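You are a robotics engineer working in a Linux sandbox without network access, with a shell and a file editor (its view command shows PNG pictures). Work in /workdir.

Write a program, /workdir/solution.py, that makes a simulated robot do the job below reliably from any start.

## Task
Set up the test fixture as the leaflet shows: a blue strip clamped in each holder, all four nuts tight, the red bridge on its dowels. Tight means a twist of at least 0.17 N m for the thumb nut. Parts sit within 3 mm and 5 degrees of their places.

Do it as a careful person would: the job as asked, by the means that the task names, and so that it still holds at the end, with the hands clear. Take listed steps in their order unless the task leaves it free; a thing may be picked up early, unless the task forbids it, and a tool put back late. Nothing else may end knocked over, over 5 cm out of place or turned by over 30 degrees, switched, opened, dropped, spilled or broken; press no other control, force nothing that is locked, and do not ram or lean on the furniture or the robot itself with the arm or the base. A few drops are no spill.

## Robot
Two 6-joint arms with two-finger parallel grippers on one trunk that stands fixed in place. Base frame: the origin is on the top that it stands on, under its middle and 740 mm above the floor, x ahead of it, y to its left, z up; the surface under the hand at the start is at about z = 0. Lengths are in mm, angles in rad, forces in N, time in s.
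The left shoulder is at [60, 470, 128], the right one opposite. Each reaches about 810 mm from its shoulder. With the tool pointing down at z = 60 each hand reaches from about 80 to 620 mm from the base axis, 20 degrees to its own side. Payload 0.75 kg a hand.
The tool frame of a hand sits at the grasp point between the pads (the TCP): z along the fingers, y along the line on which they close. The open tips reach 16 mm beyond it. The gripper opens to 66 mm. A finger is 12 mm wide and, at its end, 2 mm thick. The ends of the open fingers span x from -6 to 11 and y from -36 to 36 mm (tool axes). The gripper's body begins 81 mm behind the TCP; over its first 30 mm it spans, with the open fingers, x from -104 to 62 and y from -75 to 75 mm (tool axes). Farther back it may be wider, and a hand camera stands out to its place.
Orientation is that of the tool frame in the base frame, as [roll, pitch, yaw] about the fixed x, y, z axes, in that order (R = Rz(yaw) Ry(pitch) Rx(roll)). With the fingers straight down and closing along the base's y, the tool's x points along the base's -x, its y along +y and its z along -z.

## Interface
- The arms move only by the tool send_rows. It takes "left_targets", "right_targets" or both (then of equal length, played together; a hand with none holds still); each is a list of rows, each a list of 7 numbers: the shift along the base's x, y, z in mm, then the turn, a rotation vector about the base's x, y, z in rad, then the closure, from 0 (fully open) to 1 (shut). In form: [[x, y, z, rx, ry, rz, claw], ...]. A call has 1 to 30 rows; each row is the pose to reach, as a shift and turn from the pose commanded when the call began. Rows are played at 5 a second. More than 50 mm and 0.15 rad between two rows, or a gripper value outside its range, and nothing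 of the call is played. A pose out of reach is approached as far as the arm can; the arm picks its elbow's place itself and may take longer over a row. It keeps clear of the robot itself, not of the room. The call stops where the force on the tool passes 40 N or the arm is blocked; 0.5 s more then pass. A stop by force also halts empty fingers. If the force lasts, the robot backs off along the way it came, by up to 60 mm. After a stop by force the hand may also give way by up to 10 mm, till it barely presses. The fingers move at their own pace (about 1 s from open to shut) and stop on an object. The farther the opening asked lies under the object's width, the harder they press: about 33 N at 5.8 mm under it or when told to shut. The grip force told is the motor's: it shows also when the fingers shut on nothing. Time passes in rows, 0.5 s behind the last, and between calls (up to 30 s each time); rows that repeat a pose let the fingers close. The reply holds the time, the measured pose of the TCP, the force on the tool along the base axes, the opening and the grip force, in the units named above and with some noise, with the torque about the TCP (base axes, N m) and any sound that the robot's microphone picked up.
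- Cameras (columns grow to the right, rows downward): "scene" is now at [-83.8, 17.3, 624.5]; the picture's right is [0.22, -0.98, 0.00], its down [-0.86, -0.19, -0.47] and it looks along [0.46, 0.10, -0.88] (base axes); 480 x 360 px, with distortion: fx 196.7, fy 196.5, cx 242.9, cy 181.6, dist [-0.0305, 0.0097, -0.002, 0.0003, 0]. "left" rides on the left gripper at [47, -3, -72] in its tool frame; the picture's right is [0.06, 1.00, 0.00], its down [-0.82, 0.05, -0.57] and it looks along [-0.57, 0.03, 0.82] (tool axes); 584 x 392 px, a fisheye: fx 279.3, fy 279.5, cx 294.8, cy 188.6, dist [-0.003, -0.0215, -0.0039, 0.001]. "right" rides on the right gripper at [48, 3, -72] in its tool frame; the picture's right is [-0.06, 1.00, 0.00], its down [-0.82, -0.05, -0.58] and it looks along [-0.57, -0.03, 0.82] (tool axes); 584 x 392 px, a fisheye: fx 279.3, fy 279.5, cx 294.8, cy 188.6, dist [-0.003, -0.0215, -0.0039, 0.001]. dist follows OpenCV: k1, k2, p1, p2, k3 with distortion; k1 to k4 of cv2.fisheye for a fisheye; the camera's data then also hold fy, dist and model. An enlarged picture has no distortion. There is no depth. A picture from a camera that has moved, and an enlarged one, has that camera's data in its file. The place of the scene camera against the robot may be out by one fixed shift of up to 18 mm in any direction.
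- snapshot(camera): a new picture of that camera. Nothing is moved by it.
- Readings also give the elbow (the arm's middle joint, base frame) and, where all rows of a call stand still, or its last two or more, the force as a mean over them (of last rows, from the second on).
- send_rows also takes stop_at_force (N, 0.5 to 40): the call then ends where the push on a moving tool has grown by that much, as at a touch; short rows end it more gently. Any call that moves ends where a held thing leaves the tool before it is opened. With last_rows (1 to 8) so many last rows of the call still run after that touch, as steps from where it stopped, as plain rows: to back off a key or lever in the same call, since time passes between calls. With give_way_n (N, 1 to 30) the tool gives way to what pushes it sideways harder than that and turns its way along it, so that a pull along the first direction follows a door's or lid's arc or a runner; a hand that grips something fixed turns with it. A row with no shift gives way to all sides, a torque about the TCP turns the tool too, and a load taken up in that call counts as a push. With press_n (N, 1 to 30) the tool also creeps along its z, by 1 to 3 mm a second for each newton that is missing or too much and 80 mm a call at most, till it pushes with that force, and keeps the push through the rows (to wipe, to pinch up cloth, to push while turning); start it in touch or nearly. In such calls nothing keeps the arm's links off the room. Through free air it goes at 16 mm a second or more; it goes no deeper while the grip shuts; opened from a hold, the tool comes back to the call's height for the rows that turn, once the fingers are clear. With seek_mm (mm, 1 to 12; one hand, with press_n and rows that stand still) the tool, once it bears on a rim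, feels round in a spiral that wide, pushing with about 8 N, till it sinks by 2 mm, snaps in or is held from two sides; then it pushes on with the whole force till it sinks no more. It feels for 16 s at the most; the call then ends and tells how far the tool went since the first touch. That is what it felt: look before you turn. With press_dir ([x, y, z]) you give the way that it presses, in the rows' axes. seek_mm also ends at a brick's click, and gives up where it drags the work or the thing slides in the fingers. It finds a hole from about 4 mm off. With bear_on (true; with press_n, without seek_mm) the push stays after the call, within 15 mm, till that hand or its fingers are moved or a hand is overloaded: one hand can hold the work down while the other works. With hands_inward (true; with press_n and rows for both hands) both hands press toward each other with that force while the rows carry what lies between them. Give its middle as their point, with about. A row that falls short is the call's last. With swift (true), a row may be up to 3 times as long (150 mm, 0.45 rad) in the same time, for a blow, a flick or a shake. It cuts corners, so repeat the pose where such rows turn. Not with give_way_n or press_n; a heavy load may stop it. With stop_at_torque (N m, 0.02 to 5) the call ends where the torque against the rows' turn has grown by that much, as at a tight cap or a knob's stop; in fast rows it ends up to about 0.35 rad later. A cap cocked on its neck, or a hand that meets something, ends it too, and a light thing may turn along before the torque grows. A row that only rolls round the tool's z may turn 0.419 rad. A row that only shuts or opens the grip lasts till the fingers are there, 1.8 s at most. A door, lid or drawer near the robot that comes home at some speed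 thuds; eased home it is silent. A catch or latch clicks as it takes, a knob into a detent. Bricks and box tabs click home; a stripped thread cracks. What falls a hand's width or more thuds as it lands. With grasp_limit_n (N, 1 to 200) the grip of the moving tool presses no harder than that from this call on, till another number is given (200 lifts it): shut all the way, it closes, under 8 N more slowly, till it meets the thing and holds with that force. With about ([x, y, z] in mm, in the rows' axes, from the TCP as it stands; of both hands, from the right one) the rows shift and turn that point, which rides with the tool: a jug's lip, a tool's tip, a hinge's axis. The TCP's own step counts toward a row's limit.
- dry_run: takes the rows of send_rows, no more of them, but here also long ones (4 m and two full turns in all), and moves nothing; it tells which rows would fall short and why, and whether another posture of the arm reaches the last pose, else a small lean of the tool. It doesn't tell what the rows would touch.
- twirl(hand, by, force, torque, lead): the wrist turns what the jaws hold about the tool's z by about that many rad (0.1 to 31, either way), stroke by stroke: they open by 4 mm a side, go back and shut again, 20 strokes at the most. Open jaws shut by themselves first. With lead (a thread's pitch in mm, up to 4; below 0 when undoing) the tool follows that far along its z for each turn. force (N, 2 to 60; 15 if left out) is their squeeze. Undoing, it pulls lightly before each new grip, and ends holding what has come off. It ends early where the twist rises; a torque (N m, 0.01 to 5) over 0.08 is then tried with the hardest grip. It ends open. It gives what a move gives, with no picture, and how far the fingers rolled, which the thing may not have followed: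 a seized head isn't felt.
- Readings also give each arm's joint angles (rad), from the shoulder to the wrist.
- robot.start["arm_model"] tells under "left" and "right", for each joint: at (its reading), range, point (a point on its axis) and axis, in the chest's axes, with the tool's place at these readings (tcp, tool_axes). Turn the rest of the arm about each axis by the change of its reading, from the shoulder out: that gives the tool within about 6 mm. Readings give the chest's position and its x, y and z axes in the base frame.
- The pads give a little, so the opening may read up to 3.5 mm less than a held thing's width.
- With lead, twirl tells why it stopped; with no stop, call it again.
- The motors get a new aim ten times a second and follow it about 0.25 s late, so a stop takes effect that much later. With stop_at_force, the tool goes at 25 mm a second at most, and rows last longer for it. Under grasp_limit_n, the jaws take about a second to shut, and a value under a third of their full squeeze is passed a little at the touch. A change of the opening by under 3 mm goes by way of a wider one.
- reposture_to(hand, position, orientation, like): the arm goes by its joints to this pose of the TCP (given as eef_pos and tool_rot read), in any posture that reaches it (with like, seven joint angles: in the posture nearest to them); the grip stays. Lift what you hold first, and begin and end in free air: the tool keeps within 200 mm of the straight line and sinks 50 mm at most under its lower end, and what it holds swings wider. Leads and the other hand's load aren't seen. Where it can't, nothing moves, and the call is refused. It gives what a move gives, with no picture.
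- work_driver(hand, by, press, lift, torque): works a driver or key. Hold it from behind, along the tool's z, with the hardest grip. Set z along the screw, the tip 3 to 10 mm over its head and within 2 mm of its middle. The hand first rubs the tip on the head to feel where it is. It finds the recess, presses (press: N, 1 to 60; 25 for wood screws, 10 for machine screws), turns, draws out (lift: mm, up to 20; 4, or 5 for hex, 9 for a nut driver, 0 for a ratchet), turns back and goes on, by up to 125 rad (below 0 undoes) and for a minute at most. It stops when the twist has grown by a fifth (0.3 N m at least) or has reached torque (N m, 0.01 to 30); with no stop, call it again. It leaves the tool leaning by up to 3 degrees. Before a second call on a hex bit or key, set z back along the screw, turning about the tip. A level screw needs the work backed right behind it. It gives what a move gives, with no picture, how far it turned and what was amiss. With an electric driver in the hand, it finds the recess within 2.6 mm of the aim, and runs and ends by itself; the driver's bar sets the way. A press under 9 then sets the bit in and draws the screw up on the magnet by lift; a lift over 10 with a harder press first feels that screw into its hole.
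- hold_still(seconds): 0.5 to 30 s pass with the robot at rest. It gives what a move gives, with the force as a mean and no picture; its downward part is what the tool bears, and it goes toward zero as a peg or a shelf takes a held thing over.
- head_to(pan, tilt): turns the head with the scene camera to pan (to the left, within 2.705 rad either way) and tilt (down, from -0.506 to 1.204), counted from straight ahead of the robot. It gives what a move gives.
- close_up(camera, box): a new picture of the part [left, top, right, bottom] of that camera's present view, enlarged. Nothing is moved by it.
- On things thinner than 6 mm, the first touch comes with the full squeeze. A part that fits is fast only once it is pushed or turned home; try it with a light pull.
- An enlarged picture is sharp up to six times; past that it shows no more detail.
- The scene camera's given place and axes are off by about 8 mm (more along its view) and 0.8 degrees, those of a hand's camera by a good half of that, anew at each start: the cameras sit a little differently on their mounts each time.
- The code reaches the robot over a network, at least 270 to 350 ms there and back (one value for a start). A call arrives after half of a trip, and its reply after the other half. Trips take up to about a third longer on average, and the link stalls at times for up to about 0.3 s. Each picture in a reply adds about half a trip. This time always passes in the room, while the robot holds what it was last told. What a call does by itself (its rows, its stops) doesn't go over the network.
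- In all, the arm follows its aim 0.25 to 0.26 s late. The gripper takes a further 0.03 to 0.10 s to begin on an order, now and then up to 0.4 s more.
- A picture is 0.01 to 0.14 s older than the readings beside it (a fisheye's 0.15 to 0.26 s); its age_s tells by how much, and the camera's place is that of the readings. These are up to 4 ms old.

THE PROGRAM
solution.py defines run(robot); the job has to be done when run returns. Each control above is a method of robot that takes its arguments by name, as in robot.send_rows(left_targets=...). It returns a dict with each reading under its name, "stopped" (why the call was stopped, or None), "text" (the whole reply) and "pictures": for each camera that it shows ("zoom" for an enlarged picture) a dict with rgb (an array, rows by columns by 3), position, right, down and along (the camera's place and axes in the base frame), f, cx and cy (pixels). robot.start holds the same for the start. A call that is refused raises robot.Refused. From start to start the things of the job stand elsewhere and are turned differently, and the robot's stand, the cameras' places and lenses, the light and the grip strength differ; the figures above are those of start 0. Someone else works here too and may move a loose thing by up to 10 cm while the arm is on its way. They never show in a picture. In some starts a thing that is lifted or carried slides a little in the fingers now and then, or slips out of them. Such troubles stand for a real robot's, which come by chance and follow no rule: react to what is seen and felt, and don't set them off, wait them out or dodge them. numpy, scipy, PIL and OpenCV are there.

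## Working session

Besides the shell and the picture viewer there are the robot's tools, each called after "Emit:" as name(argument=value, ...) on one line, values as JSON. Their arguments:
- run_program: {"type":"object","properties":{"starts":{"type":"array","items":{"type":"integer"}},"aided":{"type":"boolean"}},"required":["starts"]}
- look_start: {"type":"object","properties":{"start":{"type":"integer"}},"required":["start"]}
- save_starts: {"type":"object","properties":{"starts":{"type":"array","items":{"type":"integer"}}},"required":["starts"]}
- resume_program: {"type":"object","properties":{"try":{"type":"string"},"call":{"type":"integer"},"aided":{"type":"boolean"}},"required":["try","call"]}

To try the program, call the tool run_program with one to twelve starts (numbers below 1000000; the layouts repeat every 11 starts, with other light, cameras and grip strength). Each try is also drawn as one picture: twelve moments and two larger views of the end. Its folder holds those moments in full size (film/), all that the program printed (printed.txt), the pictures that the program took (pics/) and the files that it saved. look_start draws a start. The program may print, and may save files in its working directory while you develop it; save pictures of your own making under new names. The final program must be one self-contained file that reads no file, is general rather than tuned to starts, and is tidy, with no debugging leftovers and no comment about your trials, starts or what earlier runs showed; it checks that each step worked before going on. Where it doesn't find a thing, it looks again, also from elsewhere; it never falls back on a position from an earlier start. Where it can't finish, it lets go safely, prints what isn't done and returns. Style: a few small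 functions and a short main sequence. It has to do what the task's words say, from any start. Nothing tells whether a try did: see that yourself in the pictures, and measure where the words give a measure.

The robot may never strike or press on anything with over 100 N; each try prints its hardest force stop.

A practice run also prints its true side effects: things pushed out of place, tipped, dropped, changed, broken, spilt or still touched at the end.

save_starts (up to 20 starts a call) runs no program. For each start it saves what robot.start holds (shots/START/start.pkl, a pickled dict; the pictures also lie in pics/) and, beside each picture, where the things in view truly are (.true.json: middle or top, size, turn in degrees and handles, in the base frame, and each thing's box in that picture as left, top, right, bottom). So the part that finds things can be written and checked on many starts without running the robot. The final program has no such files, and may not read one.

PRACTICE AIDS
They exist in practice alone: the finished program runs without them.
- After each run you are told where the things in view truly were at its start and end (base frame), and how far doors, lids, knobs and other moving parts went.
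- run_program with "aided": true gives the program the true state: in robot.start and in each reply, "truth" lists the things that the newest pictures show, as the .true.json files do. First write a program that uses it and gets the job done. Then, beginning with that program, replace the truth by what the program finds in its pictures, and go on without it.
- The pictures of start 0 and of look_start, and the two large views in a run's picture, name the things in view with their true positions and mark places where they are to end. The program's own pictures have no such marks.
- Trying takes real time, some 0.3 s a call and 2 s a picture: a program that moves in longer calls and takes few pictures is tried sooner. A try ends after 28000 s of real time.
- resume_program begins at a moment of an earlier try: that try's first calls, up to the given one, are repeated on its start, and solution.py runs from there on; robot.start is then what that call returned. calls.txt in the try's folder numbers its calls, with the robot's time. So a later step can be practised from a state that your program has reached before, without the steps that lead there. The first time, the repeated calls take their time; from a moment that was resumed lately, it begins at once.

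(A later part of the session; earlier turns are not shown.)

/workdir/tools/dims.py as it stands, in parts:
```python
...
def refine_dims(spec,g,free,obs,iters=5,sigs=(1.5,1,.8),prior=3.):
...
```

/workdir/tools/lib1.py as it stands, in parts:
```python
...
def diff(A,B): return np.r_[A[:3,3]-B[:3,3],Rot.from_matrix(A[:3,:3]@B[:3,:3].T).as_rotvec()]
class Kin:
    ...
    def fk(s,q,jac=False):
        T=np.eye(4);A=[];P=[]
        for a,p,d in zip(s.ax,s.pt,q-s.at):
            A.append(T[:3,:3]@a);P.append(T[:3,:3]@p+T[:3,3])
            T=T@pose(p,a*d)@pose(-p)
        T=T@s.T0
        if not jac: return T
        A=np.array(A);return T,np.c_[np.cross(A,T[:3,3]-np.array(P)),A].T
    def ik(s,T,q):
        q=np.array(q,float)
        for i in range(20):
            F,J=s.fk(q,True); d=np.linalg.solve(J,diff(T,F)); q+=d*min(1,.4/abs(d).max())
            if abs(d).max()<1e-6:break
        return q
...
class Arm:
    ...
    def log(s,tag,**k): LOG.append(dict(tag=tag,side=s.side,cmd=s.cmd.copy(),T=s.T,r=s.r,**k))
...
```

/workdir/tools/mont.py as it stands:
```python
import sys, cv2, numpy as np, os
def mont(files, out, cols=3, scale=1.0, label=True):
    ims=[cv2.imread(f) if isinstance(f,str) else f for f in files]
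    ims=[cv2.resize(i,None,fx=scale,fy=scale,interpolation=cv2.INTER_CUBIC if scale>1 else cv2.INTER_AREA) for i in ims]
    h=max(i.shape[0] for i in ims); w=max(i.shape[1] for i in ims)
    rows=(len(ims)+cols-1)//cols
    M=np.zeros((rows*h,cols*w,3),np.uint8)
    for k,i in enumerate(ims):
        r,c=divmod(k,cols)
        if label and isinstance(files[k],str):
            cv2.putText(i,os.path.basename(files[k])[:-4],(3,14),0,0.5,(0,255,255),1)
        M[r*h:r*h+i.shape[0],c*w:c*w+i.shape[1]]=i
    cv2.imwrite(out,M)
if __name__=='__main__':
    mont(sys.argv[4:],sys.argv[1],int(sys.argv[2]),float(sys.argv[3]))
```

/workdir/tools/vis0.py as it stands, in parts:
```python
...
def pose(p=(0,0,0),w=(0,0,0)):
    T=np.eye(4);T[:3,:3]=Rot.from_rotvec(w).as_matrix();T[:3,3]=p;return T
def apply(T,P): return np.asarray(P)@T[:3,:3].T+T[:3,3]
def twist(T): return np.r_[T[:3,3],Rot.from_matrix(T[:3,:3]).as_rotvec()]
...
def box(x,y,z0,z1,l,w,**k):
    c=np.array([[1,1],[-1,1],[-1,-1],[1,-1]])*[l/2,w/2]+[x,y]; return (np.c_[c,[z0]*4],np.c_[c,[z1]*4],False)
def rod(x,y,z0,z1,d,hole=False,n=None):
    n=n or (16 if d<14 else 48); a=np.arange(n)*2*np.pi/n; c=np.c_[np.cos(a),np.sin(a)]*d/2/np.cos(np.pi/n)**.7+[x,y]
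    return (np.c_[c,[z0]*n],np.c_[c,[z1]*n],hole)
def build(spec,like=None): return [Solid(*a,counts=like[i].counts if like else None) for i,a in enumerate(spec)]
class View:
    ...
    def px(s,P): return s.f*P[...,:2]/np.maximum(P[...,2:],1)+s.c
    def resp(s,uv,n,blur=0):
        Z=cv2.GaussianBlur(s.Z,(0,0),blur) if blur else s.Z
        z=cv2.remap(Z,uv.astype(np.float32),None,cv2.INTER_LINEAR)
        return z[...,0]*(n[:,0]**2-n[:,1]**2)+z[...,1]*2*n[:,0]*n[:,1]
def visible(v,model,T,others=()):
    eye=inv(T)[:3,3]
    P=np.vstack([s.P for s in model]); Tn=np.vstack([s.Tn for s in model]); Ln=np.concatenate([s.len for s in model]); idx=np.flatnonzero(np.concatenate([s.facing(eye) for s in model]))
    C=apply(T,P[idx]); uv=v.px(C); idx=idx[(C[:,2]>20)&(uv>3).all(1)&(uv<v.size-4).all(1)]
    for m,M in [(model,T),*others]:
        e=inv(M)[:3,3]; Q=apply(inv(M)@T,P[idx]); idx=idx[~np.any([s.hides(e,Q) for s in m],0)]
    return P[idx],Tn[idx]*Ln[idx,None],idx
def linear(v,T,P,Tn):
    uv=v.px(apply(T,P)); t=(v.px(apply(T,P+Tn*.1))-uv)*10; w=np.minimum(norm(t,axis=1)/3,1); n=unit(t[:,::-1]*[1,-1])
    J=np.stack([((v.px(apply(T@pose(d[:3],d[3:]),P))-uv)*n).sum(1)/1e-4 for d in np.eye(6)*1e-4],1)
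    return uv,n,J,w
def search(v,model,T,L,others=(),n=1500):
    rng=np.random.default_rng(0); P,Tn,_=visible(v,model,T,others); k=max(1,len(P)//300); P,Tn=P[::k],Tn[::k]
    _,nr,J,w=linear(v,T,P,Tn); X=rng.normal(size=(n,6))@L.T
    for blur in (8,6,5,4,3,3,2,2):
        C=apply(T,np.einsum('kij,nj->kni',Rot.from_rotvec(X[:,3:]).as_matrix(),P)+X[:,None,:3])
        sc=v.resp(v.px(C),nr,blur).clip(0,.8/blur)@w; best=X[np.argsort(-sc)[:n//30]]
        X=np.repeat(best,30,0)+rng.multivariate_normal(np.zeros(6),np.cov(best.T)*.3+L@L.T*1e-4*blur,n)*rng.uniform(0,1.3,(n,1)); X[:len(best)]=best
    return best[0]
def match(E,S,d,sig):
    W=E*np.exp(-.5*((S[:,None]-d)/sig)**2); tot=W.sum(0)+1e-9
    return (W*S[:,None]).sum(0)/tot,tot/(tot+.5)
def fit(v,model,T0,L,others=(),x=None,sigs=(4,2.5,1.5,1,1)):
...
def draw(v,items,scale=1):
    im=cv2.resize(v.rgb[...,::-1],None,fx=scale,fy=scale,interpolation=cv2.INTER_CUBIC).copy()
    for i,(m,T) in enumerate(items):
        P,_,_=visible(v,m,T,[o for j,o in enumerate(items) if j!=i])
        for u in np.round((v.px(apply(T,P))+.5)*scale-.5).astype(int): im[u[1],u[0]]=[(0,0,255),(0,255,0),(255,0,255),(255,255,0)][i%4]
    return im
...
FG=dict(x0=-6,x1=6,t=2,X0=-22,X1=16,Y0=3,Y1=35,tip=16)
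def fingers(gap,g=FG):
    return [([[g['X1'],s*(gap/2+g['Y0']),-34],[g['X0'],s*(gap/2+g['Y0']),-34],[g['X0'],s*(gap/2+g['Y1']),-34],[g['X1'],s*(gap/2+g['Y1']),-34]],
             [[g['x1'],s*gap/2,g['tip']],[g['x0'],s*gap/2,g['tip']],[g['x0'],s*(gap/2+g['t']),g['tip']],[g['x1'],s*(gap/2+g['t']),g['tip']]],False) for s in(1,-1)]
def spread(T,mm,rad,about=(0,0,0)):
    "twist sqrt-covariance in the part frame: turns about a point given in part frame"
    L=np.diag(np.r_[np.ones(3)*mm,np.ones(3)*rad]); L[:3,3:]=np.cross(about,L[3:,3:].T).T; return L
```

View /workdir/tmp/a.png

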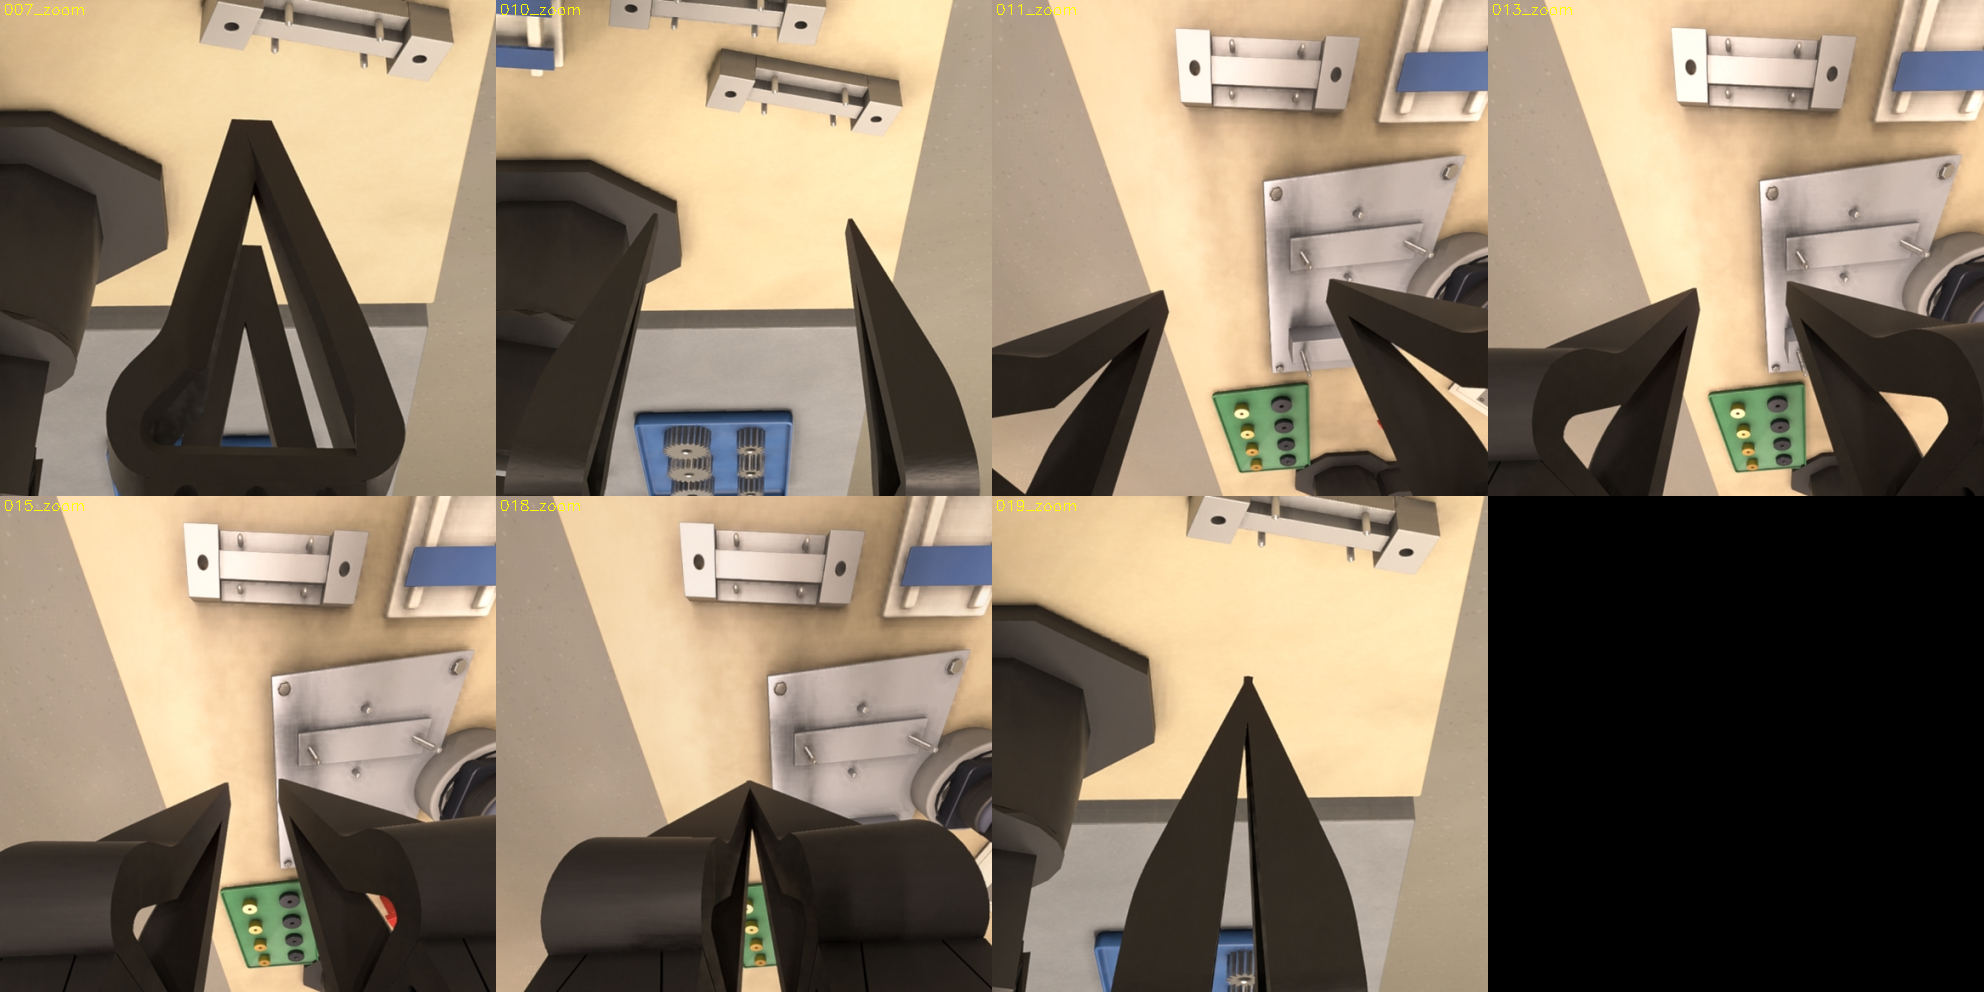

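```bash
cd /workdir; cat > tools/t5.py <<'EOF'
import sys; sys.path.insert(0,'tools')
from dims import *
import vis0
from mont import mont
import pickle
from scipy.optimize import least_squares
np.set_printoptions(precision=2,suppress=True,linewidth=200)
MT={(0,'left'):[-3.39,-0.8,-1.27,0.16,0.08,0.02],(0,'right'):[-2.72,-3.82,-0.18,0.03,-0.14,-0.03],(1,'left'):[0.7,-0.93,4.36,-0.01,-0.38,-0.21],(1,'right'):[-1.47,-2.77,-2.49,0.45,0.11,0.23],(4,'left'):[-2.95,-3.23,0.3,0.48,-0.01,-0.04],(4,'right'):[-4.53,2.33,0.63,0.71,-0.05,-0.06],(8,'left'):[-1.36,1.51,-0.4,-0.36,-0.07,-0.07],(8,'right'):[-9.01,-0.16,5.97,0.07,0.01,0]}
def fing(gap,g):
    return [([[g['X1'],s*(gap/2+g['Y0']),-14],[g['X0'],s*(gap/2+g['Y0']),-14],[g['X0'],s*(gap/2+g['Y1']),-14],[g['X1'],s*(gap/2+g['Y1']),-14]],
             [[g['x1'],s*(gap/2+g['y0']),16],[g['x0'],s*(gap/2+g['y0']),16],[g['x0'],s*(gap/2+g['y1']),16],[g['x1'],s*(gap/2+g['y1']),16]],False) for s in(1,-1)]
g=dict(x0=-2,x1=8,X0=-14,X1=16,y0=0,y1=2.5,Y0=2,Y1=15)
obs=[]
for (s,side),m in MT.items():
    L=pickle.load(open(f'runs/004_start{s}/log.pkl','rb'))['log']
    l=[l for l in L if l['tag']=='pic' and l['side']==side and 'model' not in l['pic']][2]
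    v=View(l['pic']); Mt=inv(l['T'])@v.T; obs.append([v,inv(pose(m[:3])@Mt@pose(w=np.radians(m[3:]))),l['r'][side+'_finger_gap']])
m=MT[1,'right']
for l in pickle.load(open(f'runs/006_start1/log.pkl','rb'))['log']:
    if l['tag']=='pic' and l['side']=='right':
        v=View(l['pic']); Mt=inv(l['T'])@v.T; obs.append([v,inv(pose(m[:3])@Mt@pose(w=np.radians(m[3:]))),l['r']['right_finger_gap']])
print([o[2] for o in obs])
for o in obs[:9]: o[2]=66
obs=obs[:11]; K=list(g); zi=[0,1,2,3,4,5,6,7,3,3,3]
x=np.r_[[g[k] for k in K],np.zeros(24)]
allP=lambda m:np.vstack([s.P for s in m])
for sig in (10,8,6,4,3,2,2,1.5,1.5,1,1,1):
    data=[]; like=build(fing(66,g))
    for (v,T0,gap),j in zip(obs,zi):
        T=T0@pose(x[8+3*j:][:3]); M=build(fing(gap,dict(zip(K,x))),like); P,Tn,idx=visible(v,M,T); uv,n,J,w=linear(v,T,P,Tn)
        eye=inv(T)[:3,3]; sil=np.concatenate([np.diff((s.N@eye>s.D)[s.F],axis=1)[:,0] for s in M])[idx]
        S=np.arange(-4*sig,4*sig+.1,.5); E=v.resp(uv+S[:,None,None]*n,n).clip(0)**4*.5; mm,c=match(E,S,0*w,sig); data.append((idx,uv+mm[:,None]*n,n,c*sil))
    def res(x):
        return np.concatenate([((v.px(apply(T0@pose(x[8+3*j:][:3]),allP(build(fing(gap,dict(zip(K,x))),like))[idx]))-q)*n).sum(1)*np.sqrt(c) for (v,T0,gap),j,(idx,q,n,c) in zip(obs,zi,data)]+[(x[8:].reshape(-1,3)/[.3,.3,3]).ravel(),(x[:8]-[g[k] for k in K])/5])
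    r=least_squares(res,x,max_nfev=3,loss='soft_l1',f_scale=sig/2); x=r.x
print(dict(zip(K,x.round(2).tolist())),r.fun.std()); print(x[8:].reshape(-1,3))
mont([draw(obs[i][0],[(build(fing(obs[i][2],dict(zip(K,x)))),obs[i][1]@pose(x[8+3*zi[i]:][:3]))],2)[550:1050,150:1050] for i in(0,7,9,10)],'tmp/a.png',2)
EOF
python3 tools/t5.py
cat > tools/t6.py <<'EOF'
import sys; sys.path.insert(0,'tools')
from dims import *
from mont import mont
import pickle
np.set_printoptions(precision=2,suppress=True,linewidth=200)
def holder(g): return [box(s*(62+g['e'])/2,0,0,g['h'],62-g['e']-.3,g['w']) for s in(1,-1)]+[box(0,0,0,g['b'],2*g['e'],g['bw']),box(0,0,g['b'],g['r'],2*g['e'],g['rw'])]+[rod(s*g['hx'],0,0,g['h'],g['hd'],True) for s in(1,-1)]+[rod(a*g['px'],b*g['py'],g['b'],g['ph'],g['pd']) for a in(1,-1) for b in(1,-1)]
HG=dict(e=39,h=18,w=35.7,b=8,bw=35.7,r=16,rw=14,hx=50,hd=7.5,px=22,py=12.5,ph=21.5,pd=4)
def bridge(g): return [box(0,0,g['z'],45,77.7,g['w']),rod(0,0,0,45,g['hd'],True)]+[rod(s*g['x'],0,g['z0'],g['z'],g['d'],n=48) for s in(1,-1)]
BG=dict(z=37,w=25.7,hd=10,x=31,d=15,z0=0)
def disc(g): return [rod(0,0,g['z0'],9,33.8),rod(0,0,0,9,g['hd'],True)]
def nut(g): return [rod(0,0,g['z0'],15,24.5),rod(0,0,0,15,g['hd'],True)]
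D=pickle.load(open(f'runs/005_start4/log.pkl','rb')); L=[l for l in D['log'] if l['tag']=='pic' and 'model' not in l['pic']]
from lib1 import Kin
cal={'left':([-0.39,0,0.18,3,-1,-0.08],[-2.95,-3.23,0.3,0.48,-0.01,-0.04]),'right':([0.38,0.54,-0.21,-3.26,1.17,-0.28],[-4.53,2.33,0.63,0.71,-0.05,-0.06])}
FI=build(fingers(62,dict(FG,x1=12,X1=24,t=8,Y1=40))); ims=[]
for spec,g,items in((holder,HG,[(1,[73,308,0],-2),(2,[46,222,0],10),(3,[46,222,0],10),(4,[46,222,0],10),(5,[46,222,0],10),(0,[46,222,0],10)]),(bridge,BG,[(11,[262,-155,0],85),(12,[262,-155,0],85)]),(disc,dict(z0=0,hd=8),[(13,[108,-205,4],0),(14,[108,-205,4],0),(13,[113,-145,4],0)]),(nut,dict(z0=0,hd=6.5),[(13,[42,-199,4],0),(15,[42,-199,4],0),(16,[42,-199,4],0),(15,[47,-140,4],0)])):
    obs=[];T0s=[]
    for k,p,y in items:
        l=L[k]; v=View(l['pic']); K=Kin(D['start'],l['side']); dq,m=cal[l['side']]; q=K.ik(l['T'],np.array(l['r'][l['side']+'_joint angles'])[[0,1,3,4,5,6]])
        C=K.fk(q+np.radians(dq))@pose(m[:3])@inv(l['T'])@v.T@pose(w=np.radians(m[3:])); T0=inv(C)@pose(p,[0,0,np.radians(y)]); o=[(FI,inv(v.T)@l['T'])]
        M=build(spec(g)); S=spread(T0,3,[.005,.005,.02]); x=search(v,M,T0,S,o); T,i=fit(v,M,T0,S,o,x=x); obs.append([v,T,o,spread(T0,3,[.002,.002,.02])]);T0s.append(T0)
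    g=refine_dims(spec,g,list(g),obs,iters=5,sigs=(3,2,1.5));g=refine_dims(spec,g,list(g),obs,iters=8)
    for o,T0 in zip(obs,T0s): print(twist(inv(T0)@o[1])*[1,1,1,57,57,57])
    for o in (obs[3:5] if spec is holder else obs[1:2] if spec is bridge else obs[2:3] if spec is nut else []): ims.append(draw(o[0],[(build(spec(g)),o[1])],1.3))
mont(ims,'tmp/b.png',2)
EOF
python3 tools/t6.py
```

```text
[65.7, 66.1, 66.1, 66.2, 66.0, 66.0, 66.0, 65.8, 66.2, 36.2, 19.9, 0.0]
{'x0': -1.38, 'x1': 8.39, 'X0': -12.21, 'X1': 14.3, 'y0': 0.11, 'y1': 1.96, 'Y0': 3.07, 'Y1': 15.37} 0.2777626578052919
[[ 1.67  0.52  1.08]
 [-0.65  0.72  1.08]
 [ 1.25  0.38  1.72]
 [-0.76  0.87  2.45]
 [ 1.1  -0.58  1.54]
 [-0.27  0.5   0.22]
 [-0.21 -1.03  2.6 ]
 [ 0.14 -0.14  1.6 ]]
[0.22 0.59] {'e': 38.79, 'h': 18.55, 'w': 35.62, 'b': 8.74, 'bw': 35.69, 'r': 16.09, 'rw': 13.95, 'hx': 50.14, 'hd': 7.37, 'px': 22.29, 'py': 12.51, 'ph': 21.74, 'pd': 4.05}
[0.23 0.51] {'e': 38.75, 'h': 19.49, 'w': 35.67, 'b': 9.7, 'bw': 35.73, 'r': 16.93, 'rw': 13.93, 'hx': 50.15, 'hd': 7.41, 'px': 23.38, 'py': 12.37, 'ph': 21.93, 'pd': 3.86}
[0.24 0.51] {'e': 38.75, 'h': 19.59, 'w': 35.68, 'b': 9.79, 'bw': 35.74, 'r': 17.02, 'rw': 13.93, 'hx': 50.15, 'hd': 7.41, 'px': 23.65, 'py': 12.27, 'ph': 21.85, 'pd': 3.68}
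[0.73 0.27] {'e': 38.74, 'h': 19.66, 'w': 35.71, 'b': 9.86, 'bw': 35.79, 'r': 17.05, 'rw': 13.94, 'hx': 50.15, 'hd': 7.42, 'px': 23.8, 'py': 12.23, 'ph': 21.78, 'pd': 3.64}
[0.75 0.24] {'e': 38.71, 'h': 19.76, 'w': 35.77, 'b': 10.0, 'bw': 35.84, 'r': 17.12, 'rw': 13.96, 'hx': 50.12, 'hd': 7.43, 'px': 24.02, 'py': 12.07, 'ph': 21.1, 'pd': 3.95}
[0.75 0.23] {'e': 38.71, 'h': 19.76, 'w': 35.77, 'b': 10.0, 'bw': 35.84, 'r': 17.12, 'rw': 13.96, 'hx': 50.12, 'hd': 7.43, 'px': 24.02, 'py': 12.07, 'ph': 21.09, 'pd': 3.95}
[-0.08 -2.19 -1.67 -0.23 -0.41  0.  ]
[-1.18 -2.46 -1.39 -0.44 -0.19 -0.54]
[-0.92 -1.87 -2.44  0.04 -0.64 -1.01]
[-0.82 -1.66 -2.13  0.06 -0.53 -0.99]
[-1.72 -1.96 -2.02  0.51  0.38 -1.05]
[-1.05 -1.83 -1.58  0.33 -0.1  -0.8 ]
[0.28 0.53] {'z': 36.37, 'w': 25.79, 'hd': 9.94, 'x': 31.13, 'd': 15.56, 'z0': 0.04}
[0.29 0.25] {'z': 36.42, 'w': 25.81, 'hd': 9.95, 'x': 31.09, 'd': 15.64, 'z0': 0.16}
[0.29 0.25] {'z': 36.42, 'w': 25.82, 'hd': 9.95, 'x': 31.09, 'd': 15.64, 'z0': 0.17}
[0.94 0.19] {'z': 36.42, 'w': 25.83, 'hd': 9.96, 'x': 31.09, 'd': 15.66, 'z0': 0.22}
[0.94 0.19] {'z': 36.43, 'w': 25.87, 'hd': 9.96, 'x': 31.07, 'd': 15.67, 'z0': 0.29}
[0.94 0.19] {'z': 36.43, 'w': 25.87, 'hd': 9.96, 'x': 31.07, 'd': 15.67, 'z0': 0.3}
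[-3.97  0.7  -1.85  0.01  0.12 -0.56]
[-3.36  0.43 -1.59 -0.05  0.05 -0.58]
[0.27 0.43] {'z0': -0.05, 'hd': 8.37}
[0.28 0.41] {'z0': -0.17, 'hd': 8.79}
[0.28 0.41] {'z0': -0.18, 'hd': 8.79}
[0.84 0.29] {'z0': -0.16, 'hd': 8.84}
[0.84 0.29] {'z0': 0.45, 'hd': 8.87}
[0.84 0.29] {'z0': 0.53, 'hd': 8.87}
[-1.06 -1.23 -2.75  0.07 -0.07  0.01]
[-1.31 -0.96 -2.73  0.07 -0.21 -0.08]
[-0.81 -1.5  -1.73 -0.05  0.02 -0.05]
[0.28 0.44] {'z0': 0.84, 'hd': 6.23}
[0.28 0.39] {'z0': 1.96, 'hd': 6.25}
[0.28 0.38] {'z0': 2.05, 'hd': 6.25}
[0.89 0.23] {'z0': 2.16, 'hd': 6.25}
[0.89 0.21] {'z0': 2.57, 'hd': 6.25}
[0.89 0.21] {'z0': 2.62, 'hd': 6.25}
[-1.38 -1.75 -1.15 -0.05 -0.11  0.1 ]
[-1.3  -0.69 -1.72  0.25  0.06  0.24]
[-1.43 -0.44 -2.13  0.48  0.02  1.25]
[-0.93 -0.01 -1.    0.14 -0.02  0.03]
```

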